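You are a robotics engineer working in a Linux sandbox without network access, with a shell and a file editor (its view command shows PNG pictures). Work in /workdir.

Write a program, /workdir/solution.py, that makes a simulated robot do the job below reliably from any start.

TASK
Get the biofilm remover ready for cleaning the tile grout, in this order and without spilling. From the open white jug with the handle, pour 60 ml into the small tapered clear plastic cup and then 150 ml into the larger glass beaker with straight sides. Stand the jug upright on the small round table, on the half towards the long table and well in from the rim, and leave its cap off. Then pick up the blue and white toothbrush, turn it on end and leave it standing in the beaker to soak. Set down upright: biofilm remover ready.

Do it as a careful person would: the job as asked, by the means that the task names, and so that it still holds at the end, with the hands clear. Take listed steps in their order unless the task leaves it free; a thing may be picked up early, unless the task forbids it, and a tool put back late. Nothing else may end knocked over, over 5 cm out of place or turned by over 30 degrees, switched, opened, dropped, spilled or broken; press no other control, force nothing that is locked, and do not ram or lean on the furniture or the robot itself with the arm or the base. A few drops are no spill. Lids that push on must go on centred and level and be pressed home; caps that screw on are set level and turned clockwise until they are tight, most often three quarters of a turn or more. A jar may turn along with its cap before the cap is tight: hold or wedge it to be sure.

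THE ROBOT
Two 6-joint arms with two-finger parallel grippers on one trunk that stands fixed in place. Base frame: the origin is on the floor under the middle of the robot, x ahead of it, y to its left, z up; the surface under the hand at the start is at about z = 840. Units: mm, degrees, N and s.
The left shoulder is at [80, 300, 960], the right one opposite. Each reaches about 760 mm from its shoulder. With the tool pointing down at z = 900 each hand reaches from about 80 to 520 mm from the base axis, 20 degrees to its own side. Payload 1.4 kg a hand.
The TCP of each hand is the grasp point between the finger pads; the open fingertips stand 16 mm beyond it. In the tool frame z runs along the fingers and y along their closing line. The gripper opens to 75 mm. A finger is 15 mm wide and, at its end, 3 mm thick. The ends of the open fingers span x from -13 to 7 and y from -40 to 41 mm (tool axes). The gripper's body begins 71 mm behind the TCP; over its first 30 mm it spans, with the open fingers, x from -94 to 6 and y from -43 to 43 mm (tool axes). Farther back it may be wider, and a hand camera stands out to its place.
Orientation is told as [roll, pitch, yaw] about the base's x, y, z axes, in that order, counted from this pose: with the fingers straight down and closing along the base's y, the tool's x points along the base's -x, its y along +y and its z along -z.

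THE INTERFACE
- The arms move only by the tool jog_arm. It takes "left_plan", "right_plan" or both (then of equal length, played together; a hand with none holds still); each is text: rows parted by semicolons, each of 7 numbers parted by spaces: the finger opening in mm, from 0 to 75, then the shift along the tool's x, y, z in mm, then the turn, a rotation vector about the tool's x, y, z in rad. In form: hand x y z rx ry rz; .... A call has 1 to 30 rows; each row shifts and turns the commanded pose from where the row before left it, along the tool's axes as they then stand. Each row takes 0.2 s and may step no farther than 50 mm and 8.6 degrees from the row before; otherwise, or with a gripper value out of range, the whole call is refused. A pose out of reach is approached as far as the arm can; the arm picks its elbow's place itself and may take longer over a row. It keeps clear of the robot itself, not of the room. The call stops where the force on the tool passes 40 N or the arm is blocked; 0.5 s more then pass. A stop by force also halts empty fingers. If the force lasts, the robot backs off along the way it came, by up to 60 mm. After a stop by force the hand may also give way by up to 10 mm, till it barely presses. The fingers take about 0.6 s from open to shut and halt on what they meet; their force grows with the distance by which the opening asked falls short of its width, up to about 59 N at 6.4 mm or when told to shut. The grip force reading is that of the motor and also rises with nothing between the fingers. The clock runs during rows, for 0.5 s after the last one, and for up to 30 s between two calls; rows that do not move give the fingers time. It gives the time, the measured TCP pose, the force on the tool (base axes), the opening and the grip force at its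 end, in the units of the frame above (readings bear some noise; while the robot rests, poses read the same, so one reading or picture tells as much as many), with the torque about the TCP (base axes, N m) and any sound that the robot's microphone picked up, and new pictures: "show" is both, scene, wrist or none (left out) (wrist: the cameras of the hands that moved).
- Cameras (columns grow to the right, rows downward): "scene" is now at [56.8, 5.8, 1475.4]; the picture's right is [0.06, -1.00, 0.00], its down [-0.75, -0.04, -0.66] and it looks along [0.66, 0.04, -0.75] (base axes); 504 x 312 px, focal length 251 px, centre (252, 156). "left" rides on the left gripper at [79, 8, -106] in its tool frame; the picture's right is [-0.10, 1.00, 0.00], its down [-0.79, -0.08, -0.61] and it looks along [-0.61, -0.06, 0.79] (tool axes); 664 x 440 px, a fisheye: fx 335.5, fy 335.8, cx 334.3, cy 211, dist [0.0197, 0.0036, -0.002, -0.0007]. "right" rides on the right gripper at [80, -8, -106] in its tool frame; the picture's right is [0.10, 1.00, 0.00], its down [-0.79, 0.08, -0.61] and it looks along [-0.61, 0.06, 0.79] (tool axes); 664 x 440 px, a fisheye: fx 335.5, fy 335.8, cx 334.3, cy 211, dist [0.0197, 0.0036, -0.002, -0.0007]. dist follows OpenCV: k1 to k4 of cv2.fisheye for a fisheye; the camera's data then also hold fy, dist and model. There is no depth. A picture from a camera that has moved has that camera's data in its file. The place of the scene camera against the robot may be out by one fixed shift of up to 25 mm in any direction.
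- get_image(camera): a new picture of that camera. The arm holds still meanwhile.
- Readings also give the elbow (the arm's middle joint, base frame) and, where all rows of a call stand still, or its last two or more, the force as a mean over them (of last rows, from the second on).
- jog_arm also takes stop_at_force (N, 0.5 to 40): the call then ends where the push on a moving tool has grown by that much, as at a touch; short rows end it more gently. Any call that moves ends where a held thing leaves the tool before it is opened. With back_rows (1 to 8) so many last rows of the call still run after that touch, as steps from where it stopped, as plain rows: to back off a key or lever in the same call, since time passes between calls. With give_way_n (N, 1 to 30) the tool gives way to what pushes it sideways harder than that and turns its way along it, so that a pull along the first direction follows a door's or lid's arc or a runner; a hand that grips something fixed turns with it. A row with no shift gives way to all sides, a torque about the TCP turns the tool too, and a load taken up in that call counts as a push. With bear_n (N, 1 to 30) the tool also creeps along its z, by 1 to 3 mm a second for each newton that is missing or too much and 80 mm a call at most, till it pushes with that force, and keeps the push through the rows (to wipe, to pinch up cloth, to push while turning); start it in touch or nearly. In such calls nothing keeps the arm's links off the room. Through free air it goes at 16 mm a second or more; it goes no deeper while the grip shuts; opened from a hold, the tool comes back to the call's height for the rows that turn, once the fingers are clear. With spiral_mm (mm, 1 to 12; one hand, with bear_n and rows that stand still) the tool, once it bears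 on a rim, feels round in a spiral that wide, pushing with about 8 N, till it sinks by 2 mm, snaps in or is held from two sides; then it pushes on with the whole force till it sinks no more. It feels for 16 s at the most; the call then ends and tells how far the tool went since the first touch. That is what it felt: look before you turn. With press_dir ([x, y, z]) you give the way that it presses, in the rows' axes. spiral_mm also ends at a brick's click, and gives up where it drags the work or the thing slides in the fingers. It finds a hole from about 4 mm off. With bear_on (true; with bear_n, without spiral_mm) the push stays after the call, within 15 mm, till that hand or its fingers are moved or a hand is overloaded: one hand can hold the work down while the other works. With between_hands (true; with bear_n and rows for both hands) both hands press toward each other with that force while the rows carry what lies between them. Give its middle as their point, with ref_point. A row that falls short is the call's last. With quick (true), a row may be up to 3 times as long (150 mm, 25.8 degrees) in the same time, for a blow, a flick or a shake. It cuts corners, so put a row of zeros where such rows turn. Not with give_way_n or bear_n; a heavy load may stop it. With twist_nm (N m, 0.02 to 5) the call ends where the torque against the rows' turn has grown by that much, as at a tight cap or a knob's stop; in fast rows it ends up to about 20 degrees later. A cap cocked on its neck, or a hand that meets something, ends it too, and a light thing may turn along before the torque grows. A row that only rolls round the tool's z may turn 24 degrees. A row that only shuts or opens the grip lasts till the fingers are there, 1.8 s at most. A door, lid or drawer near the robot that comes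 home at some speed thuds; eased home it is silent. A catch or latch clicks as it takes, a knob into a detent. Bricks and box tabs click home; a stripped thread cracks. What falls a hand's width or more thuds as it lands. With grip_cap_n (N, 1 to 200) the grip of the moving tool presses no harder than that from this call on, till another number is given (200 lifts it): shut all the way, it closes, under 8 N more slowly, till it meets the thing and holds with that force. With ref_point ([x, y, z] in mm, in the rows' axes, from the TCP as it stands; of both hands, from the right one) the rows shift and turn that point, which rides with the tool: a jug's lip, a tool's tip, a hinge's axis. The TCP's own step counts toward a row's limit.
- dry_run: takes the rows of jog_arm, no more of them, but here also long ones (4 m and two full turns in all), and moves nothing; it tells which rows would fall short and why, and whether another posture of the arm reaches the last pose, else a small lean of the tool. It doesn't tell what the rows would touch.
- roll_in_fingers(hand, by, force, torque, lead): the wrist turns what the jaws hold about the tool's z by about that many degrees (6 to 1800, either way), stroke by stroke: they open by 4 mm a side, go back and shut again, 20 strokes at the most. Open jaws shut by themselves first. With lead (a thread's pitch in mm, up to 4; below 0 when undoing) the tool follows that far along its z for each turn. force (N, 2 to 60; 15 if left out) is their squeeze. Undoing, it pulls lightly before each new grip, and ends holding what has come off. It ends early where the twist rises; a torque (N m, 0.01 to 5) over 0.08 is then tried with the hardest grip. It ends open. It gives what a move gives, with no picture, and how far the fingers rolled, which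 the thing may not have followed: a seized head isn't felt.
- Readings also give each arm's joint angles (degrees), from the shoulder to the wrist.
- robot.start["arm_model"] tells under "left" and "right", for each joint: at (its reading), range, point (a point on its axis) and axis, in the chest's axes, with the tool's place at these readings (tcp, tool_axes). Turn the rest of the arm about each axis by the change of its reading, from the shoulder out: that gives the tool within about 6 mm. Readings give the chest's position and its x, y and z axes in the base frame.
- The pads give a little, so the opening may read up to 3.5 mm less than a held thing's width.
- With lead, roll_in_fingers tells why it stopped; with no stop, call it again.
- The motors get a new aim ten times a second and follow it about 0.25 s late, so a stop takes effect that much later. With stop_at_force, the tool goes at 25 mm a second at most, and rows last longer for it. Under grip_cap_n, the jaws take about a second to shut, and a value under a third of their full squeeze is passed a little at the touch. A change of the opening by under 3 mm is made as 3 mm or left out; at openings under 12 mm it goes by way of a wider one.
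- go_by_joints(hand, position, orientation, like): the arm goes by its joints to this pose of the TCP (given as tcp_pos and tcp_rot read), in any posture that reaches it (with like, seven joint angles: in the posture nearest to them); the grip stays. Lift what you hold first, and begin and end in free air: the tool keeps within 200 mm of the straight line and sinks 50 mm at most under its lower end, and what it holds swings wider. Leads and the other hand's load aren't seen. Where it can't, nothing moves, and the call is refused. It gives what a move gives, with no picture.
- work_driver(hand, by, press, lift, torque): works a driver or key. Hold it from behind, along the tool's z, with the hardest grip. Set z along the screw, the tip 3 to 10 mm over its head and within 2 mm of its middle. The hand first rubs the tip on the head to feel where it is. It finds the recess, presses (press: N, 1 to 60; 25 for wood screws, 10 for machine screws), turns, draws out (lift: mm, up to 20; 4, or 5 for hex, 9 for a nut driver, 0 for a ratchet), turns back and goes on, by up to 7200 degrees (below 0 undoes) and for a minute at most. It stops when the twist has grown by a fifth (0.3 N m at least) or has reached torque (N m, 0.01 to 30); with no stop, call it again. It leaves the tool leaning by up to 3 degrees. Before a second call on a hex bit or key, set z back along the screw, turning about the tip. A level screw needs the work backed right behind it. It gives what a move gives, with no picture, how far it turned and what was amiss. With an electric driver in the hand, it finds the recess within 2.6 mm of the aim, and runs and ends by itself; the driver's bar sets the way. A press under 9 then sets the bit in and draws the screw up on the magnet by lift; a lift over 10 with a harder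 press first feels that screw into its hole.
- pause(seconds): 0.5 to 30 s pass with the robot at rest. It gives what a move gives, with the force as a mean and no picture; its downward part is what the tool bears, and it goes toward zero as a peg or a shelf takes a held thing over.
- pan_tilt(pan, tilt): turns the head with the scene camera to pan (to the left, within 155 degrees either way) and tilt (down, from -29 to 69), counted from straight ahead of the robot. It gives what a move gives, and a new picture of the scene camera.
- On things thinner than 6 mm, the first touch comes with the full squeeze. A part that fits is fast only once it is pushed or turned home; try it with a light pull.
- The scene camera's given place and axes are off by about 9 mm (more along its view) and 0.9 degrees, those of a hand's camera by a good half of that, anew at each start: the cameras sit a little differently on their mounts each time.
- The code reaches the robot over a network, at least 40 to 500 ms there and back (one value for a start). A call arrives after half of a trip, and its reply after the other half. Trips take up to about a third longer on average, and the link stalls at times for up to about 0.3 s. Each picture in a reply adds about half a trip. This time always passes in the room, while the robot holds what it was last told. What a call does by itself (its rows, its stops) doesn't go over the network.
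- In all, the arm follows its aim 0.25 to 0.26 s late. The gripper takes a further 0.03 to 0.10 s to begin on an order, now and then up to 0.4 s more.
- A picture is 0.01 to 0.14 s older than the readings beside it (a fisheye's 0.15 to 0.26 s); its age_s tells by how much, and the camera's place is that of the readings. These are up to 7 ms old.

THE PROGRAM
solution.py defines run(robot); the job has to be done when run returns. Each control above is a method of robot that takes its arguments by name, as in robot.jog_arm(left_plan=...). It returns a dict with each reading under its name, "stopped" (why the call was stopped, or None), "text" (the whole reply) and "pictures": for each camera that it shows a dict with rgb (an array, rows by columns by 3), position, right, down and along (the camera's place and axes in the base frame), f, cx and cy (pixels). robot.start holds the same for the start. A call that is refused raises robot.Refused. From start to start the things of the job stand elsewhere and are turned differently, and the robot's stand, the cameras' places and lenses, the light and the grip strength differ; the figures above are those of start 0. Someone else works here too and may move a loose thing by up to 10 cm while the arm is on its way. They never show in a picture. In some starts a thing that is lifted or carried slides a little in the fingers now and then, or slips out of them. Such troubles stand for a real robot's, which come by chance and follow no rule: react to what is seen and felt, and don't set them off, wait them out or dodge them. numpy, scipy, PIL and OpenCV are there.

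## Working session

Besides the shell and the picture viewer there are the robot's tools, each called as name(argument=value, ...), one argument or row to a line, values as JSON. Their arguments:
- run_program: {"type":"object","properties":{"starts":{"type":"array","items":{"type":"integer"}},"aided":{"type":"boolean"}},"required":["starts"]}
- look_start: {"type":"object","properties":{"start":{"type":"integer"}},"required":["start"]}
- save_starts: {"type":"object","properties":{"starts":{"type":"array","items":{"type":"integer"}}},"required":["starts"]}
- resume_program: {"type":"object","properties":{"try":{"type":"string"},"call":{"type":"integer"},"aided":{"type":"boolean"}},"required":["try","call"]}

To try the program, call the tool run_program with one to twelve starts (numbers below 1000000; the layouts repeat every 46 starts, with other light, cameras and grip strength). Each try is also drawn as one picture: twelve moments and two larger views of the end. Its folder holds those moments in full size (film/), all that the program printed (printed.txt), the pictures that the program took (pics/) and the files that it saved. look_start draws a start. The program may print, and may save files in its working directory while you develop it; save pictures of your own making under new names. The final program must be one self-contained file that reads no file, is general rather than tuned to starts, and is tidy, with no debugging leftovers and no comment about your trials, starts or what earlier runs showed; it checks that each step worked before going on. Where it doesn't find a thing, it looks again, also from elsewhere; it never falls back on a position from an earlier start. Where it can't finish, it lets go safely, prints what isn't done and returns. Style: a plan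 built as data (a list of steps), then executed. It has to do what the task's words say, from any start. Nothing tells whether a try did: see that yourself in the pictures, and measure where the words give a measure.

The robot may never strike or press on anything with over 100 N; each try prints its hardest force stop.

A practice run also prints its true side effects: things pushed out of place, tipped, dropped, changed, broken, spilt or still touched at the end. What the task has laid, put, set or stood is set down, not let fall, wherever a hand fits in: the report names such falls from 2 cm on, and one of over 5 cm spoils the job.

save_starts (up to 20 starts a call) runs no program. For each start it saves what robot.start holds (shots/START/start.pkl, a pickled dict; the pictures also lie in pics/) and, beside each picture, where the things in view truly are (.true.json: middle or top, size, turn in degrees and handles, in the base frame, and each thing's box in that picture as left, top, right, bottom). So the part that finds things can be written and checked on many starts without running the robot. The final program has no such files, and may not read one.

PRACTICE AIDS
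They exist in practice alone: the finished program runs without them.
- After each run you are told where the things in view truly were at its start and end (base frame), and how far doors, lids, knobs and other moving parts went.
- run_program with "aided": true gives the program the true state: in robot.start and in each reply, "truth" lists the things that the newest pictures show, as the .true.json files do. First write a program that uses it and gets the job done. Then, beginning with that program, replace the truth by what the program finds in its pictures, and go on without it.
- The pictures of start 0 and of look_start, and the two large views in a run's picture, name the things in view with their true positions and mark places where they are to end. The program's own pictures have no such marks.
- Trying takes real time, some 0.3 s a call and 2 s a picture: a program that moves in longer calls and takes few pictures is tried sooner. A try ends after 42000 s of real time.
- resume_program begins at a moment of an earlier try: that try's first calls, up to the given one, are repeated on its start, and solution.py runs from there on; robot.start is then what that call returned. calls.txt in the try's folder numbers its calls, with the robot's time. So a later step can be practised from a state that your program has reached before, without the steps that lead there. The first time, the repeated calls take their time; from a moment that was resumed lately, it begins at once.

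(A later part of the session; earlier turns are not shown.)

```bash
cd /workdir; wc -l src/*.py dev/*.py; cat src/a_kin.py src/b_geo.py
```

```text
   135 src/a_kin.py
   109 src/b_geo.py
   205 src/c_vis.py
   335 src/d_things.py
    38 src/d_x_gauge.py
   362 src/e_plan.py
   144 src/f_arm.py
   431 src/g_job.py
    19 dev/aid1.py
    11 dev/aid2.py
    22 dev/cam.py
     9 dev/crop.py
    22 dev/e1.py
    28 dev/e10.py
    36 dev/e11.py
    15 dev/e12.py
    51 dev/e13.py
    20 dev/e2.py
    19 dev/e3.py
    29 dev/e4.py
    27 dev/e5.py
    27 dev/e6.py
    27 dev/e7.py
    22 dev/e8.py
    19 dev/e9.py
    19 dev/env.py
     9 dev/grid.py
    34 dev/held.py
    62 dev/hooks.py
    42 dev/kin.py
     8 dev/lay.py
   129 dev/lib.py
    11 dev/lv.py
     8 dev/lw.py
    12 dev/lz.py
    49 dev/mock.py
    63 dev/mock2.py
    10 dev/mont.py
     9 dev/pics.py
    30 dev/plan1.py
    30 dev/plan2.py
    20 dev/plan3.py
    31 dev/plan4.py
    15 dev/plan5.py
    19 dev/plan6.py
    30 dev/plan7.py
    16 dev/plan8.py
    34 dev/pourx.py
    37 dev/rec.py
    23 dev/replay.py
    13 dev/summ.py
     9 dev/t.py
    28 dev/t_cal.py
    13 dev/t_cal2.py
    26 dev/t_cal3.py
    15 dev/t_find.py
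    16 dev/t_find2.py
     7 dev/t_scene.py
    21 dev/t_wall.py
    23 dev/x1.py
  3083 total
"""Doses the biofilm remover into the cup and the beaker, stands the jug back and puts the toothbrush in to soak.

Lengths are in mm, angles in degrees, poses are (position, rotation matrix) in the robot's base frame.
"""
import math

import cv2
import numpy as np
from scipy.optimize import least_squares
from scipy.spatial import cKDTree
from scipy.spatial.transform import Rotation


class Trouble(Exception):
    """A step could not be done."""


# ---------------------------------------------------------------- kinematics

TABLE = 840.0
UP = np.array([0.0, 0.0, 1.0])
FINGERS_DOWN = np.diag([-1.0, 1.0, -1.0])
ARM_BASE = {'left': np.array([60.0, 300.0, 960.0]), 'right': np.array([60.0, -300.0, 960.0])}
SHOULDER, UPPER_ARM, FOREARM, ELBOW_OFFSET, WRIST = 20.0, 264.0, 252.2, 13.77, 74.0
WRIST_TO_TCP = np.array([44.0, 0.0, 166.3])
JOINT_LOW = np.array([-148.0, -88.0, 15.0, -88.0, -88.0, -118.0])
JOINT_HIGH = np.array([148.0, 118.0, 175.0, 88.0, 88.0, 118.0])
STIFFNESS = np.array([80.0, 80.0, 80.0, 10.0, 10.0, 10.0])
CAMERA_ON_TOOL = {'left': np.array([79.0, 8.0, -106.0]), 'right': np.array([80.0, -8.0, -106.0])}


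def rx(angle):
    c, s = math.cos(math.radians(angle)), math.sin(math.radians(angle))
    return np.array([[1, 0, 0], [0, c, -s], [0, s, c]])


def ry(angle):
    c, s = math.cos(math.radians(angle)), math.sin(math.radians(angle))
    return np.array([[c, 0, s], [0, 1, 0], [-s, 0, c]])


def rz(angle):
    c, s = math.cos(math.radians(angle)), math.sin(math.radians(angle))
    return np.array([[c, -s, 0], [s, c, 0], [0, 0, 1]])


def turn(vector):
    return Rotation.from_rotvec(np.radians(vector)).as_matrix()


def turn_of(matrix):
    return np.degrees(Rotation.from_matrix(matrix).as_rotvec())


def wrap(angle):
    return (angle + 180.0) % 360.0 - 180.0


def bearing(vector):
    return math.degrees(math.atan2(vector[1], vector[0]))


def towards(azimuth):
    return rz(azimuth)[:, 0]


def on_table(xy, height=0.0):
    return np.array([xy[0], xy[1], TABLE + height])


def aim(azimuth, dip):
    """Tool rotation with the fingers along an azimuth, dipped below level, closing horizontally."""
    return rz(azimuth) @ ry(dip - 90) @ FINGERS_DOWN


def compose(a, b):
    return a[0] + a[1] @ b[0], a[1] @ b[1]


def invert(a):
    return -a[1].T @ a[0], a[1].T


def place(pose, points):
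    return pose[0] + np.asarray(points, float) @ pose[1].T


def blend(a, b, share):
    return a[0] + share * (b[0] - a[0]), a[1] @ turn(share * turn_of(a[1].T @ b[1]))


def chain(hand, q):
    """Tool pose, and a point on each joint's axis with its direction."""
    yaw = rz(q[0])
    shoulder = ARM_BASE[hand] + SHOULDER * yaw[:, 0]
    elbow = shoulder + UPPER_ARM * (yaw @ ry(q[1]))[:, 2]
    wrist = elbow + FOREARM * (yaw @ ry(q[1] + q[2] - ELBOW_OFFSET))[:, 2]
    link = yaw @ ry(q[1] + q[2] + q[3])
    centre = wrist + WRIST * link[:, 2]
    rot = link @ rx(q[4]) @ rz(q[5])
    points = np.array([ARM_BASE[hand], shoulder, elbow, wrist, centre, centre])
    axes = np.array([UP, yaw[:, 1], yaw[:, 1], yaw[:, 1], link[:, 0], rot[:, 2]])
    return (centre + rot @ WRIST_TO_TCP, rot), points, axes


def joints(hand, pose):
    """Joint angles for a tool pose, and the reach that is left to spare."""
    centre = pose[0] - pose[1] @ WRIST_TO_TCP - ARM_BASE[hand]
    yaw = bearing(centre)
    m = rz(-yaw) @ pose[1]
    slope = math.degrees(math.atan2(m[0, 2], m[2, 2]))
    slope += 360 * (slope < -60)
    out = math.hypot(centre[0], centre[1]) - SHOULDER - WRIST * math.sin(math.radians(slope))
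    high = centre[2] - WRIST * math.cos(math.radians(slope))
    span = math.hypot(out, high)
    bend = math.acos(min(1.0, max(-1.0, (span ** 2 - UPPER_ARM ** 2 - FOREARM ** 2) / (2 * UPPER_ARM * FOREARM))))
    lean = math.degrees(math.atan2(out, high)
                        - math.atan2(FOREARM * math.sin(bend), UPPER_ARM + FOREARM * math.cos(bend)))
    elbow = math.degrees(bend) + ELBOW_OFFSET
    swing = math.degrees(math.asin(min(1.0, max(-1.0, -m[1, 2]))))
    roll = math.degrees(math.atan2(m[1, 0], m[1, 1]))
    return np.array([yaw, lean, elbow, slope - lean - elbow, swing, roll]), UPPER_ARM + FOREARM - span


def ease(hand, pose):
    """How far a pose lies within the arm's limits: in mm of reach, a degree of a joint counting as 2 mm."""
    q, spare = joints(hand, pose)
    return min(spare, 2 * np.min(JOINT_HIGH - q), 2 * np.min(np.delete(q - JOINT_LOW, 2)))


def give(hand, q, centre_of_mass):
    """Degrees by which each joint yields to one newton hanging at a point of the tool."""
    pose, points, axes = chain(hand, q)
    torque = np.sum(axes * np.cross(place(pose, centre_of_mass) - points, -UP), axis=1) / 1000
    return np.degrees(torque / STIFFNESS)


# ---------------------------------------------------------------- shapes

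def block(x, y, z, step=16.0):
    axes = [np.linspace(a, b, int(abs(b - a) / step) + 2) for a, b in (x, y, z)]
    return np.stack(np.meshgrid(*axes), -1).reshape(-1, 3)


def ring(radius, z, x=0.0, count=16):
    angle = (np.arange(count) + 0.5) * 2 * np.pi / count
    return np.c_[x + radius * np.cos(angle), radius * np.sin(angle), np.full(count, float(z))]


def rounded(back, front, half, corner, z):
    """Outline of a rectangle with round corners."""
    points = ring(corner, z)
    points[:, 0] += np.where(points[:, 0] > 0, front - corner, back + corner)
    points[:, 1] += np.sign(points[:, 1]) * (half - corner)
    return points


# The small table's frame lies in the middle of its oval top, with x towards the long table.
OVAL = np.array([345.0, 250.0])
LONG_TABLE_EDGE = 260.0


def inside(table, points):
    """About how far points lie within the small table's rim."""
    local = place(invert(table), points)[..., :2]
    size = np.linalg.norm(local / OVAL, axis=-1) + 1e-9
    return (1 - size) * size / (np.linalg.norm(local / OVAL ** 2, axis=-1) + 1e-12)


# The jug's frame stands in the middle of its foot, with x towards the spout.
NECK = np.array([42.0, 0.0, 196.0])
NECK_RADIUS = 17.5
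JUG_CLOUD = np.vstack([rounded(-63.5, 63.5, 32, 14, z) for z in np.linspace(0, 135, 10)]
                      + [block((-32, 32), (y, y), (0, 135)) for y in (-32, 32)]
                      + [ring(r, z, NECK[0]) for r, z in ((23, 160), (NECK_RADIUS, 175), (NECK_RADIUS, 196))]
                      + [block((-60, 12), (-8, 8), (150, 190))])
JUG_MASS_CENTRE = np.array([0.0, 0.0, 55.0])
JUG_FOOT = rounded(-63.5, 63.5, 32, 14, 0.0)
JUG_FOOT = np.vstack([JUG_FOOT, block((-32, 32), (-32, 32), (0, 0), 21)])
BRUSH_CLOUD = np.c_[np.linspace(-95, 95, 12), np.zeros(12), np.full(12, 5.0)]
HAND_BODY = np.vstack([block((-94, 7), (-44, 44), (-101, -71), 24), block((-78, -10), (-34, 34), (-240, -101), 24),
                       block((7, 60), (-12, 12), (-118, -98), 24), block((60, 100), (-22, 22), (-126, -90), 24)])
WIDE_OPEN, NECK_OPENING, BRUSH_OPENING = 75.0, 52.0, 38.0


def hand_cloud(opening):
    """Points on the fingers, the gripper's body and its camera, in the tool's frame."""
    fingers = [[x, side * (opening / 2 + 3 + 19 * t), 16 - 87 * t] for t in np.linspace(0, 1, 7)
               for x in np.linspace(-13 - 81 * t, 7, 6) for side in (-1, 1)]
    return np.vstack([fingers, HAND_BODY])


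HAND_CLOUD = hand_cloud(62.0)


def arm_cloud(hand, pose):
    """Points on the hand and around the forearm."""
    _, points, _ = chain(hand, joints(hand, pose)[0])
    line = np.vstack([np.linspace(points[2], points[3], 10), np.linspace(points[3], points[4], 3)])
    return np.vstack([place(pose, HAND_CLOUD)] + [line + 38 * way for way in np.r_[np.eye(3), -np.eye(3)]])


def headroom(points, posts, side, floor=0.0):
    """Least height of the points over the table and over the posts (x, y, radius, height) that they come near."""
    below = np.full(len(points), floor)
    for x, y, radius, height in posts:
        near = (points[:, 0] - x) ** 2 + (points[:, 1] - y) ** 2 < (radius + side) ** 2
        below[near] = np.maximum(below[near], height)
    return np.min(points[:, 2] - TABLE - below)


def room(points, posts):
    """Least distance of the points from the posts, sideways or above."""
    posts = np.reshape(posts, (-1, 4))
    beside = np.hypot(points[:, :1] - posts[:, 0], points[:, 1:2] - posts[:, 1]) - posts[:, 2]
    return np.min(np.maximum(beside, points[:, 2:] - TABLE - posts[:, 3]), initial=300.0)


def within(points, posts):
    """Whether each point lies in one of the posts."""
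    posts, high = np.reshape(posts, (-1, 4)), points[..., 2:] - TABLE
    near = np.linalg.norm(points[..., None, :2] - posts[:, :2], axis=-1) < posts[:, 2]
    return np.any(near & (high > 0) & (high < posts[:, 3]), axis=-1)


def shifted(pose, by):
    return pose[0] + by, pose[1]


def backed(pose, distance):
    return shifted(pose, -distance * pose[1][:, 2])


def heading_of(pose):
    return bearing(pose[1][:, 0])


def flat_on_table(pose):
    return on_table(pose[0]), rz(heading_of(pose))


def radial(point):
    """Azimuth of a point as seen from the right shoulder."""
    return bearing(point[:2] - ARM_BASE['right'][:2])
```

```bash
cd /workdir; cat src/c_vis.py
```

```text
# ---------------------------------------------------------------- pictures

PLANK, PLANK_SKEW = 72.6, 18.6


def blur(image, sigma):
    return cv2.GaussianBlur(image, (0, 0), sigma)


def unit(vectors):
    return vectors / (np.linalg.norm(vectors, axis=-1, keepdims=True) + 1e-9)


def lookup(image, uv):
    """Image values at pixel positions of any shape; zero outside the picture."""
    flat = uv.reshape(-1, 2).astype(np.float32)
    rows = np.zeros(((len(flat) // 1024 + 1) * 1024, 2), np.float32)
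    rows[:len(flat)] = flat
    values = cv2.remap(image, rows.reshape(-1, 1024, 2), None, cv2.INTER_LINEAR)
    return values.reshape(len(rows), -1)[:len(flat)].reshape(uv.shape[:-1] + image.shape[2:])


class View:
    """A picture with its camera. `pose` starts as the robot reports it and can be corrected from what is seen."""

    def __init__(self, picture, pivot=None):
        self.rgb = np.asarray(picture['rgb'], np.float32)
        axes = np.array([picture['right'], picture['down'], picture['along']], float).T
        self.pose = self.reported = (np.array(picture['position'], float), Rotation.from_matrix(axes).as_matrix())
        self.pivot = self.pose[0] if pivot is None else pivot
        self.focal = np.array([picture['f'], picture.get('fy', picture['f'])])
        self.centre = np.array([picture['cx'], picture['cy']]) - 0.5
        self.lens = picture.get('dist') if picture.get('model') == 'fisheye' else None
        self.open = np.ones(self.rgb.shape[:2], np.float32)
        self.fields = {}

    def bend(self, angle):
        k, square = self.lens, angle * angle
        return angle * (1 + square * (k[0] + square * (k[1] + square * (k[2] + square * k[3]))))

    def pixels(self, local):
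        """Pixel positions of points given in the camera's frame."""
        if self.lens is None:
            scale = 1 / np.maximum(local[..., 2:], 1.0)
        else:
            off = np.hypot(local[..., :1], local[..., 1:2]) + 1e-6
            scale = self.bend(np.minimum(np.arctan2(off, local[..., 2:]), 1.5)) / off
        return self.centre + self.focal * scale * local[..., :2]

    def project(self, points):
        return self.pixels((points - self.pose[0]) @ self.pose[1])

    def rays(self, uv):
        """Directions, in the camera's frame, of pixel positions."""
        flat = (uv - self.centre) / self.focal
        off = np.linalg.norm(flat, axis=-1, keepdims=True) + 1e-9
        angle = np.arctan(off) if self.lens is None else off
        for _ in range(0 if self.lens is None else 3):
            angle = angle * off / self.bend(angle)
        return np.concatenate([flat / off * np.sin(angle), np.cos(angle)], -1)

    def ground(self, uv, height=0.0):
        """Where the rays through pixels meet a level plane; very far away for those that do not."""
        rays = self.rays(uv) @ self.pose[1].T
        return self.pose[0] + rays * (self.pose[0][2] - TABLE - height) / np.maximum(-rays[..., 2:], 1e-3)

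    def field(self, name):
        if name not in self.fields:
            self.fields[name] = getattr(self, 'make_' + name)().astype(np.float32)
        return self.fields[name]

    def make_red(self):
        r, g, _ = cv2.split(blur(self.rgb, 0.7))
        return np.clip(((r - g) / (r + g + 12) - 0.12) / 0.16, 0, 1)

    def make_blue(self):
        r, g, b = cv2.split(blur(self.rgb, 0.6))
        return np.clip((b - np.maximum(r, g)) / (b + r + 12) / 0.14, 0, 1)

    def make_yellow(self):
        r, g, b = cv2.split(blur(self.rgb, 0.6))
        return np.clip(((g - b) / (g + b + 12) - 0.22) / 0.15, 0, 1) * (r > g)

    def make_green(self):
        r, g, b = cv2.split(blur(self.rgb, 0.6))
        return np.clip(((g - np.maximum(r, b)) / (g + r + 12) - 0.04) / 0.08, 0, 1)

    def make_pale(self):
        r, g, b = cv2.split(blur(self.rgb, 0.6))
        high, low = np.maximum(np.maximum(r, g), b), np.minimum(np.minimum(r, g), b)
        return np.clip((0.24 - (high - low) / (high + low + 12)) / 0.12, 0, 1) * np.clip(high / 25 - 1, 0, 1)

    def make_light(self):
        return np.log(self.rgb + 14)

    def make_edges(self):
        """Edge strength against the surroundings, with its direction as a doubled angle."""
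        smooth = blur(self.field('light'), 0.7)
        gx, gy = (cv2.Scharr(smooth, -1, *order) / 32 for order in ((1, 0), (0, 1)))
        xx, yy, xy = ((a * b).mean(2) for a, b in ((gx, gx), (gy, gy), (gx, gy)))
        level = np.maximum(blur(xx + yy, 2.0) * 1.5, xx + yy) + 0.014 ** 2
        return np.dstack([xx - yy, 2 * xy]) / level[..., None] * self.open[..., None]

    def edges(self, sigma):
        if sigma not in self.fields:
            self.fields[sigma] = blur(self.field('edges'), sigma) * math.hypot(1.2, sigma) / 1.2
        return self.fields[sigma]

    def cover(self, hand, opening):
        """Blinds the parts of a hand's picture that show its own gripper."""
        side = 1 if hand == 'left' else -1
        axes = np.array([[-0.10 * side, 1.0, 0.0], [-0.79, -0.08 * side, -0.61], [-0.61, -0.06 * side, 0.79]]).T
        inner = opening / 2 - 2
        parts = [block((-94, 10), (-66, 66), (-72, -66), 12)]
        parts += [np.array([[x, way * (inner + y), z] for x, y, z in
                            ((9, 0, 18), (-15, 0, 18), (9, 7, 18), (9, 0, -70), (9, 30, -70), (-94, 0, -70),
                             (-94, 30, -70))]) for way in (-1, 1)]
        for part in parts:
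            hull = cv2.convexHull(self.pixels((part - CAMERA_ON_TOOL[hand]) @ axes).astype(np.int32))
            cv2.fillConvexPoly(self.open, hull, 0.0)
        self.open = cv2.erode(self.open, np.ones((5, 5), np.uint8))


def refine(score, start, spread, rounds=8, count=160):
    """Climbs to the nearest peak of a score that takes many parameter sets at once."""
    random = np.random.default_rng(0)
    middle, shape = np.array(start, float), np.diag(np.square(np.array(spread, float)))
    for _ in range(rounds):
        tries = middle + random.standard_normal((count, len(middle))) @ np.linalg.cholesky(shape).T
        best = tries[np.argsort(-score(tries))[:count // 8]]
        shape = 0.25 * shape + 0.75 * (best - middle).T @ (best - middle) / len(best)
        middle = best.mean(0)
    return middle, float(score(middle[None])[0])


def plank_marks(view):
    """Pixels on the dark gaps between red planks, and pixels a little further along each gap."""
    smooth = blur(view.field('light')[..., 0], 1.1)
    xx, yy, xy = (cv2.Sobel(smooth, -1, *order) / 4 for order in ((2, 0), (0, 2), (1, 1)))
    depth = (xx + yy) / 2 + np.hypot((xx - yy) / 2, xy)
    v, u = np.nonzero((depth > 0.018) & (view.open > 0))
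    angle = 0.5 * np.arctan2(2 * xy[v, u], xx[v, u] - yy[v, u])
    uv, across = np.c_[u, v].astype(float), np.c_[np.cos(angle), np.sin(angle)]
    before, here, after = (lookup(depth, uv + k * across) for k in (-1, 0, 1))
    sides = [lookup(view.field('red'), uv + k * across) for k in (-5, 5)]
    keep = (here > before) & (here >= after) & (np.minimum(*sides) > 0.8)
    uv += across * np.clip(0.5 * (before - after) / (before - 2 * here + after - 1e-9), -1, 1)[:, None]
    return uv[keep], (uv + 2 * across[:, ::-1] * [1, -1])[keep]


def plank_heading(view, table):
    """Azimuth of the small table's planks, from a camera whose pose is about right."""
    points = view.ground(plank_marks(view)[0])
    points = points[inside(table, points) > 10][:, :2]
    azimuths = bearing(table[1][:, 0]) + PLANK_SKEW + np.arange(-25, 25, 0.2)
    across = points @ np.array([np.sin(np.radians(azimuths)), -np.cos(np.radians(azimuths))])
    strength = [np.abs(np.exp(2j * np.pi * across / (PLANK * k)).sum(0)) for k in np.arange(0.94, 1.07, 0.01)]
    return float(azimuths[np.max(strength, axis=0).argmax()])


def level_by_planks(view, table, doubt):
    """Corrects a camera's turn and height so that the planks lie flat, evenly spaced and along their heading.

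    `doubt` is how far, in degrees, the pose may be out. Returns how well the planks tell the pose (0 = not at all).
    """
    marks = [view.rays(uv) @ view.pose[1].T for uv in plank_marks(view)]
    eye, high = view.pose[0], view.pose[0][2] - TABLE
    along, across = (table[1] @ rz(PLANK_SKEW)).T[:2]
    spots = [ray * high / np.maximum(-ray[:, 2:], 1e-3) for ray in marks]
    keep = ((marks[0][:, 2] < -0.17) & (inside(table, eye + spots[0]) > -40)
            & (np.abs(unit(spots[1] - spots[0]) @ along) > 0.92))
    rays = marks[0][keep]
    if len(rays) < 60:
        return 0.0
    rays = rays[np.linspace(0, len(rays) - 1, min(len(rays), 240)).astype(int)]
    limits = np.array([doubt, doubt, doubt, 3.0 + doubt])

    def phases(sets):
        turned = np.einsum('nij,mj->nmi', turn(sets[:, :3]), rays)
        return (turned @ across) * (high + sets[:, 3:4]) / np.maximum(-turned[..., 2], 0.05) * 2 * np.pi / PLANK

    def score(sets):
        return np.abs(np.exp(1j * phases(sets)).mean(1)) - 0.01 * np.square(sets / limits).sum(1)

    sets = np.random.default_rng(0).standard_normal((2500, 4)) * limits
    best = max((refine(score, start, limits / 3, 6, 80) for start in sets[np.argsort(-score(sets))[:4]]),
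               key=lambda found: found[1])[0]
    reach = high / -(rays @ turn(best[:3]).T)[:, 2]
    pixel = np.maximum(reach / view.focal[0] * np.hypot(1, reach / high * np.abs(rays @ across)), 0.5)

    def misses(p):
        return np.angle(np.exp(1j * (phases(p[None])[0] - p[4]))) * PLANK / (2 * np.pi) / pixel

    start = np.r_[best, np.angle(np.exp(1j * phases(best[None])).mean())]
    for scale in (3.0, 1.0):
        start = least_squares(lambda p: np.r_[misses(p), p[:4] / limits * 2], start, loss='cauchy', f_scale=scale).x
    good = np.abs(misses(start)) < 1.5
    lines = np.round((phases(start[None])[0] - start[4])[good] / (2 * np.pi))
    if good.mean() < 0.5 or np.linalg.norm(start[:3]) > 3 * doubt or np.sum(np.unique(lines, return_counts=True)[1] >= 8) < 3:
        return 0.0
    swung = view.pivot + turn(start[:3]) @ (eye - view.pivot)
    view.pose = (np.r_[swung[:2], eye[2] + start[3]], turn(start[:3]) @ view.pose[1])
    return float(good.mean())
```

```bash
cd /workdir; cat src/d_things.py src/d_x_gauge.py
```

```text
# ---------------------------------------------------------------- the things and how they look

def tube(path, radius, step=7.0):
    """Samples (point, direction, radius) along a line of points."""
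    path, samples = np.array(path, float), []
    for a, b in zip(path, path[1:]):
        count = max(1, round(np.linalg.norm(b - a) / step))
        samples += [np.r_[a + (b - a) * (k + 0.5) / count, unit(b - a), radius] for k in range(count)]
    return np.array(samples)


def loop(points, step=7.0):
    """Samples (point, direction) round a closed line."""
    return tube(np.vstack([points, points[:1]]), 0.0, step)[:, :6]


def flanks(samples, eye):
    """The two edges that a tube shows to an eye, as samples and their outward normals."""
    normals = unit(np.cross(samples[:, 3:6], samples[:, :3] - eye))
    normals = np.vstack([normals, -normals])
    samples = np.vstack([samples, samples])
    return np.hstack([samples[:, :3] + normals * samples[:, 6:], samples[:, 3:6]]), normals


def cone_sides(eye, x, low, high, step=7.0):
    """The two side edges of an upright round thing between two (radius, z)."""
    off = eye[:2] - [x, 0]
    slope = (high[0] - low[0]) / (high[1] - low[1])
    spread = math.degrees(math.acos(np.clip((low[0] + slope * (eye[2] - low[1])) / np.linalg.norm(off), -1, 1)))
    ways = [towards(bearing(off) + side * spread) for side in (-1, 1)]
    return np.vstack([tube([r * way + [x, 0, z] for r, z in (low, high)], 0.0, step) for way in ways])[:, :6]


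def facing(samples, eye):
    """Those samples of an anticlockwise level loop that are on the near side."""
    return samples[np.sum(np.cross(samples[:, 3:6], UP) * (eye - samples[:, :3]), axis=1) > 0]


class Thing:
    """A shape: its edges and colour marks as an eye sees them, and the posts (x, radius, height) that bound it."""
    round, posts, sure, weight, step = True, (), 0.3, 1.0, 7.0

    def outline(self, eye):
        return np.zeros((0, 6))

    def marks(self, eye):
        return []


class Vessel(Thing):
    """A clear round vessel; its rim and foot both show all round."""
    sure, step = 0.2, 4.0

    def __init__(self, foot, rim, height, wall, floor):
        self.foot, self.radius, self.height, self.wall, self.floor = foot, rim, height, wall, floor
        self.rim, self.base = loop(ring(rim, height, count=32)), loop(ring(foot, 1.0, count=20))
        self.posts = [(0, rim + 1.5, height)]

    def outline(self, eye):
        sides = cone_sides(eye, 0, (self.foot, 2), (self.radius - 0.8, self.height - 2), 4.5)
        return np.vstack([self.rim, self.base, sides])

    def marks(self, eye):
        return [('red', np.vstack([ring(self.foot / 2, 0, count=4), [[0, 0, self.height / 3]]]), -0.15)]

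    def inner(self, z):
        return self.foot + (self.radius - 0.8 - self.foot) * z / self.height - self.wall

    def volume(self, z):
        low, high = self.inner(self.floor), self.inner(z)
        return np.pi * (z - self.floor) * (low * low + low * high + high * high) / 3000


class Pail(Thing):
    posts, sure, step = [(0, 116, 182)], 0.42, 12.0
    lid, base = loop(ring(106, 179, count=48), 14), loop(ring(89, 1, count=40), 14)
    bands = np.vstack([loop(ring(radius, z, count=48), 14) for radius, z in ((108, 156), (103, 132))])

    def outline(self, eye):
        top = self.lid if eye[2] > 200 else facing(self.lid, eye)
        return np.vstack([top, facing(self.bands, eye), facing(self.base, eye),
                          cone_sides(eye, 0, (90, 4), (99, 128), 10)])

    def marks(self, eye):
        return [('pale', np.vstack([ring(90, 175), ring(80, 110), ring(75, 15)]), 0.3)]

    def room(self, points):
        """Least distance from the tapering pail of points in its frame."""
        radius = np.interp(points[:, 2], [0, 125, 150], [90, 100, 108])
        return np.min(np.maximum(np.hypot(points[:, 0], points[:, 1]) - radius, points[:, 2] - 182))


class Cap(Thing):
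    posts, sure, weight = [(0, 22, 22)], 0.35, 0.5

    def marks(self, eye):
        return [('yellow', np.vstack([ring(17, 21), ring(8, 21)]), 0.7), ('yellow', ring(32, 16), -0.7)]


class Jug(Thing):
    round, posts, sure, step = False, [(-34, 37, 190), (0, 34, 190), (34, 37, 196)], 0.5, 12.0
    corners = [(tube([(49.5 * a, 18 * b, 6), (49.5 * a, 18 * b, 132)], 14), a, b) for a in (-1, 1) for b in (-1, 1)]
    base = loop(rounded(-61, 61, 29.5, 12, 1.5))
    mouth = loop(ring(NECK_RADIUS - 1, 196, NECK[0], 20))
    handle = tube([(6, 0, 168), (-2, 0, 180), (-8, 0, 183), (-40, 0, 183), (-50, 0, 177), (-52, 0, 158)], 7.5, 6)

    def outline(self, eye):
        parts = [facing(self.base, eye), flanks(self.handle, eye)[0],
                 self.mouth if eye[2] > 200 else facing(self.mouth, eye),
                 cone_sides(eye, NECK[0], (NECK_RADIUS, 173), (NECK_RADIUS, 195), 4.5)]
        for samples, a, b in self.corners:
            edges, normals = flanks(samples, eye)
            parts.append(edges[(normals[:, 0] * a >= 0) & (normals[:, 1] * b > 0)])
        return np.vstack(parts)

    def marks(self, eye):
        body = np.vstack([rounded(-57, 57, 26, 10, z)[::2] for z in (12, 70, 135)] + [ring(9, 182, NECK[0], 6)])
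        side = 32 * np.sign(eye[1])
        label = [('green', block((-45, 45), (side, side), (35, 60), 30), 0.1 * np.sign(side))]
        return [('red', body, -0.5), ('pale', body, 0.25)] + (label if abs(eye[1]) > 32 + 0.3 * abs(eye[0]) else [])


class JugBack(Thing):
    """The edges of the jug that the camera of the holding hand sees."""
    sides = [(tube([(-49.5, 18 * side, 10), (-49.5, 18 * side, 127)], 14, 4), side) for side in (-1, 1)]
    shoulder = tube([(-49.5, -18, 127), (-49.5, 18, 127)], 14, 2)

    def outline(self, eye):
        edges, normals = flanks(self.shoulder, eye)
        parts = [edges[normals[:, 2] > 0]]
        for samples, side in self.sides:
            edges, normals = flanks(samples, eye)
            parts.append(edges[normals[:, 1] * side > 0])
        return np.vstack(parts)


class Brush(Thing):
    """The toothbrush's frame lies on the table under its middle, with x towards the head."""
    round, posts, sure, weight = False, [(x, 11, 17) for x in range(-85, 86, 17)], 0.7, 0.5
    shaft = np.vstack([tube([(-88, 0, 4.5), (-10, 0, 4.5)], 6.3), tube([(10, 0, 3.5), (60, 0, 3.5)], 3.8)])

    def outline(self, eye):
        return flanks(self.shaft, eye)[0]

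    def marks(self, eye):
        def line(a, b):
            return block((a, b), (0, 0), (7, 7), 4)[::4]

        white = np.vstack([line(-92, -76), line(3, 19)])
        return [('blue', line(-71, -2), 0.6), ('blue', white, -0.3), ('red', line(25, 90), -0.3),
                ('blue', block((-60, -10), (-17, 17), (2, 2), 40), -0.4)]


THINGS = {'pail': Pail(), 'jug': Jug(), 'brush': Brush(), 'cap': Cap(),
          'beaker': Vessel(34.5, 35.5, 95.0, 1.5, 2.0), 'cup': Vessel(22.0, 29.5, 68.0, 0.8, 1.5)}


def posts_of(name, pose):
    return [(*place(pose, [x, 0, 0])[:2], radius, height) for x, radius, height in THINGS[name].posts]


# ---------------------------------------------------------------- finding things

def likeness(view, thing, positions, rotations, sigma, alike=False):
    """How well a picture shows a thing in each of many poses; `alike` if the poses differ only a little."""
    eyes = np.einsum('nji,nj->ni', rotations, view.pose[0] - positions)
    sides = np.zeros(len(eyes)) if alike else np.round(np.arctan2(eyes[:, 1], eyes[:, 0]) * 5)
    origins, axes = (positions - view.pose[0]) @ view.pose[1], rotations.transpose(0, 2, 1) @ view.pose[1]
    origins, axes, scores = origins.astype(np.float32), axes.astype(np.float32), np.zeros(len(eyes))
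    for side in np.unique(sides):
        chosen = np.nonzero(sides == side)[0]
        eye = np.median(eyes[chosen], axis=0)
        outline, marks = thing.outline(eye).astype(np.float32), thing.marks(eye)
        for part in np.array_split(chosen, len(chosen) // 3000 + 1):
            if len(outline):
                points = origins[part, None] + outline[:, :3] @ axes[part]
                uv = view.pixels(points)
                way = unit(view.pixels(points + outline[:, 3:] @ axes[part]) - uv)
                edges = lookup(view.edges(sigma), uv)
                scores[part] += np.mean(edges[..., 0] * (way[..., 1] ** 2 - way[..., 0] ** 2)
                                        - edges[..., 1] * 2 * way[..., 0] * way[..., 1], axis=1)
            for colour, points, weight in marks:
                uv = view.pixels(origins[part, None] + points.astype(np.float32) @ axes[part])
                scores[part] += weight * np.mean(lookup(view.field(colour), uv) * lookup(view.open, uv), axis=1)
    return scores


def standing(sets):
    """Poses on the table from rows of x, y and heading."""
    return np.c_[sets[:, :2], np.full(len(sets), TABLE)], turn(sets[:, 2:3] * UP)


def sharpness(view, position, step):
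    """The blur of the edges, in pixels, that suits a search in steps of so many mm."""
    pixels = 0.45 * step * view.focal[0] / np.linalg.norm(position - view.pose[0])
    return min((1.0, 1.5, 2.2, 3.2, 4.5), key=lambda sigma: abs(sigma - pixels))


def search(views, thing, spots, headings, step):
    """The pose on the table, from among spots and headings, that the pictures show best, and its score."""
    middle = on_table(spots.mean(0))

    def score(sets, step, alike=False):
        total = 0.0
        for view in views:
            if thing.round:
                off = view.pose[0][:2] - sets[:, :2]
                sets = np.c_[sets[:, :2], np.degrees(np.arctan2(off[:, 1], off[:, 0]))]
            total = total + likeness(view, thing, *standing(sets), sharpness(view, middle, step), alike)
        return total / len(views)

    sets = np.vstack([np.c_[spots[:, :2], np.full(len(spots), heading)] for heading in headings])
    scores, found = score(sets, step), []
    for _ in range(5):
        best = sets[np.argmax(scores)]
        scores[(np.hypot(*(sets - best)[:, :2].T) < 2.5 * step) & (np.abs(wrap(sets[:, 2] - best[2])) < 35)] = -9
        best = refine(lambda s: score(s, step, True), best, (step / 2, step / 2, 6), 3, 80)[0]
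        found.append(refine(lambda s: score(s, 0, True), best, (step / 4, step / 4, 3), 5, 80))
    best, value = max(found, key=lambda one: one[1])
    return (on_table(best), rz(best[2])), value


def locate(view, thing, pose, reach, lean=1.5):
    """The pose near a given one that one picture shows best, and its score. The thing may be shifted every way."""
    middle = place(pose, [0, 0, thing.posts[0][2] / 2])
    sight = unit(middle - view.pose[0])
    aside = unit(np.cross(UP, sight))
    axes = np.array([aside, np.cross(sight, aside), sight])

    def poses(sets):
        leaning = turn(sets[:, 3:] * [1, 1, not thing.round])
        return middle + sets[:, :3] @ axes + leaning @ (pose[0] - middle), leaning @ pose[1]

    def score(sets, step):
        strange = np.square(sets / [reach, reach, reach, 2 * lean, 2 * lean, 4 * lean]).sum(1)
        return likeness(view, thing, *poses(sets), sharpness(view, middle, step), True) - 0.012 * strange

    step = reach / 7
    sets = np.vstack([block((-reach, reach), (-reach, reach), (deep, deep), step)[::2] for deep in (-reach / 2, 0, reach / 2)])
    sets = np.c_[sets, 0 * sets]
    scores, found = score(sets, step), []
    for _ in range(4):
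        best = sets[np.argmax(scores)]
        scores[np.hypot(*(sets - best)[:, :2].T) < 2.5 * step] = -9
        best = refine(lambda s: score(s, step), best, (step / 2, step / 2, reach / 3, lean, lean, 2 * lean), 3, 120)[0]
        found.append(refine(lambda s: score(s, 0), best, (step / 3, step / 3, reach / 5, lean / 2, lean / 2, lean), 6, 120))
    best, value = max(found, key=lambda one: one[1])
    positions, rotations = poses(best[None])
    return (positions[0], rotations[0]), value


def nudge(view, thing, pose, doubt):
    """The pose on the table, a few mm from a given one, that a picture shows best, and its score."""
    best = np.r_[pose[0][:2], heading_of(pose)]
    for step, spread in ((doubt, doubt), (0, doubt / 3)):
        sigma = sharpness(view, pose[0], step)
        best, value = refine(lambda sets: likeness(view, thing, *standing(sets), sigma, True), best,
                             (spread, spread, 0.01 if thing.round else spread / 2), 4, 96)
    return (on_table(best), rz(best[2])), value


def in_sight(view, name, places):
    """The share of a thing that lies in a picture and is not hidden by the jug or the pail."""
    points = place(places[name], [(x, 0, k * high) for x, _, high in THINGS[name].posts for k in (0.05, 0.5, 0.95)])
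    solid = [post for other in {'jug', 'pail'} & set(places) - {name} for post in posts_of(other, places[other])]
    rays = view.pose[0] + (points - view.pose[0])[:, None] * np.linspace(0, 0.92, 40)[:, None]
    return np.mean((lookup(view.open, view.project(points)) > 0.5) & ~within(rays, solid).any(1))


def match(view, places, reach):
    """The level shift of a camera with which its picture fits the known things best, and the score of the fit."""
    names = [name for name in places if in_sight(view, name, places) > 0.3]

    def score(shifts, step):
        total = -0.15 * np.square(shifts / reach).sum(1)
        for name in names:
            positions = places[name][0] - np.c_[shifts, np.zeros(len(shifts))]
            rotations = np.broadcast_to(places[name][1], (len(shifts), 3, 3))
            sigma = sharpness(view, places[name][0], step)
            total += THINGS[name].weight * likeness(view, THINGS[name], positions, rotations, sigma, True)
        return total

    shifts = block((-reach, reach), (-reach, reach), (0, 0), 5)[::2, :2]
    best, value = refine(lambda s: score(s, 4), shifts[np.argmax(score(shifts, 8))], (4, 4), 4, 64)
    return np.r_[best, 0.0], value


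def in_hand(view, jug, centre):
    """The held jug's pose from the holding hand's picture, and its score. It may slide or pivot about a point."""
    spread = np.array([8, 2.5, 9, 1.5, 5, 0.01])

    def poses(sets):
        turns = turn(sets[:, 3:])
        return place(jug, centre + sets[:, :3] - turns @ centre), jug[1] @ turns

    def score(sets, sigma):
        return likeness(view, JugBack(), *poses(sets), sigma, True) - 0.004 * np.square(sets / spread).sum(1)

    sets = np.random.default_rng(0).standard_normal((1500, 6)) * spread
    found = []
    for start in [0 * spread, *sets[np.argsort(-score(sets, 4.5))[:3]]]:
        start = refine(lambda s: score(s, 3.2), start, spread / 2.5, 5, 120)[0]
        found.append(refine(lambda s: score(s, 1.0), start, spread / 8, 6, 120))
    best, value = max(found, key=lambda one: one[1])
    positions, rotations = poses(best[None])
    return (positions[0], rotations[0]), value


def find_table(view):
    """The small table's pose from the scene camera: a red oval that runs into the long table at one end."""
    red = blur(view.field('red'), 1.5)
    rim = ring(1.0, 0.0, count=48) * np.r_[OVAL, 0]
    free = rim[rim[:, 0] < 0.4 * OVAL[0]]
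    outward = unit(free / np.r_[OVAL, 1] ** 2)
    beyond = block((LONG_TABLE_EDGE + 100, LONG_TABLE_EDGE + 400), (0, 500), (0, 0), 150)

    def score(sets, band):
        positions, rotations = standing(sets)

        def redness(points):
            return lookup(red, view.project(positions[:, None] + points @ rotations.transpose(0, 2, 1))).mean(1)

        return (redness(free - band * outward) - redness(free + band * outward - 22 * UP)
                + 0.3 * redness(0.6 * rim) + 0.3 * redness(beyond))

    sets = block((350, 1100), (-700, 500), (0, 0), 35)[::2]
    sets = np.vstack([sets + [0, 0, heading] for heading in range(0, 360, 20)])
    best = refine(lambda s: score(s, 25), sets[np.argmax(score(sets, 35))], (25, 25, 12))[0]
    table = (on_table(best), rz(best[2]))
    table = (table[0], rz(plank_heading(view, table) - PLANK_SKEW))
    level_by_planks(view, table, 1.2)
    best, value = refine(lambda s: score(np.c_[s, np.full(len(s), bearing(table[1][:, 0]))], 9), best[:2], (15, 15))
    return (on_table(best), table[1]), value


# ---------------------------------------------------------------- watching a vessel fill

class Gauge:
    """Compares pictures of a vessel from a resting camera, each sampled on an upright plane through the vessel."""

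    def __init__(self, view, vessel, pose):
        self.vessel, self.fix = vessel, compose(invert(view.reported), view.pose)
        eye = place(invert(pose), view.pose[0])
        step = 0.8 * np.linalg.norm(eye) / view.focal[0]
        aside = unit(np.cross(UP, eye))
        below = vessel.radius * eye[2] / (np.linalg.norm(eye[:2]) - vessel.radius) + 8
        across, high = np.meshgrid(np.arange(-vessel.radius - 12, vessel.radius + 12, step),
                                   np.arange(-below, vessel.height + 5, step))
        grid = across[..., None] * aside + high[..., None] * UP
        self.grid = place(pose, grid)
        rays = unit(grid - eye)
        along = grid[..., None, :] + np.arange(-60, 60, 0.5)[:, None] * rays[..., None, :]
        within = ((np.hypot(along[..., 0], along[..., 1]) < vessel.inner(along[..., 2]) - 1.5)
                  & (along[..., 2] > vessel.floor))
        self.lowest = np.where(within, along[..., 2], np.inf).min(-1)
        self.highest = np.where(within, along[..., 2], -np.inf).max(-1)
        self.first = self.last = self.patch(view)

    def patch(self, view):
        view.pose = compose(view.reported, self.fix)
        return lookup(blur(view.field('light'), 0.6), view.project(self.grid))

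    def stir(self, view):
        """The share of the vessel's floor that has changed since the last picture."""
        patch = self.patch(view)
        old, new = (blur(p, 0.8) - blur(p, 7) for p in (self.last, patch))
        self.last = patch
        change = np.abs(new - old).mean(2)
        slope = np.hypot(*np.gradient(old.mean(2)))
        moved = change > 3.2 * np.median(change) + 0.6 * cv2.dilate(slope, np.ones((3, 3))) + 0.004
        return float(moved[self.lowest < self.vessel.floor + 5].mean())
```

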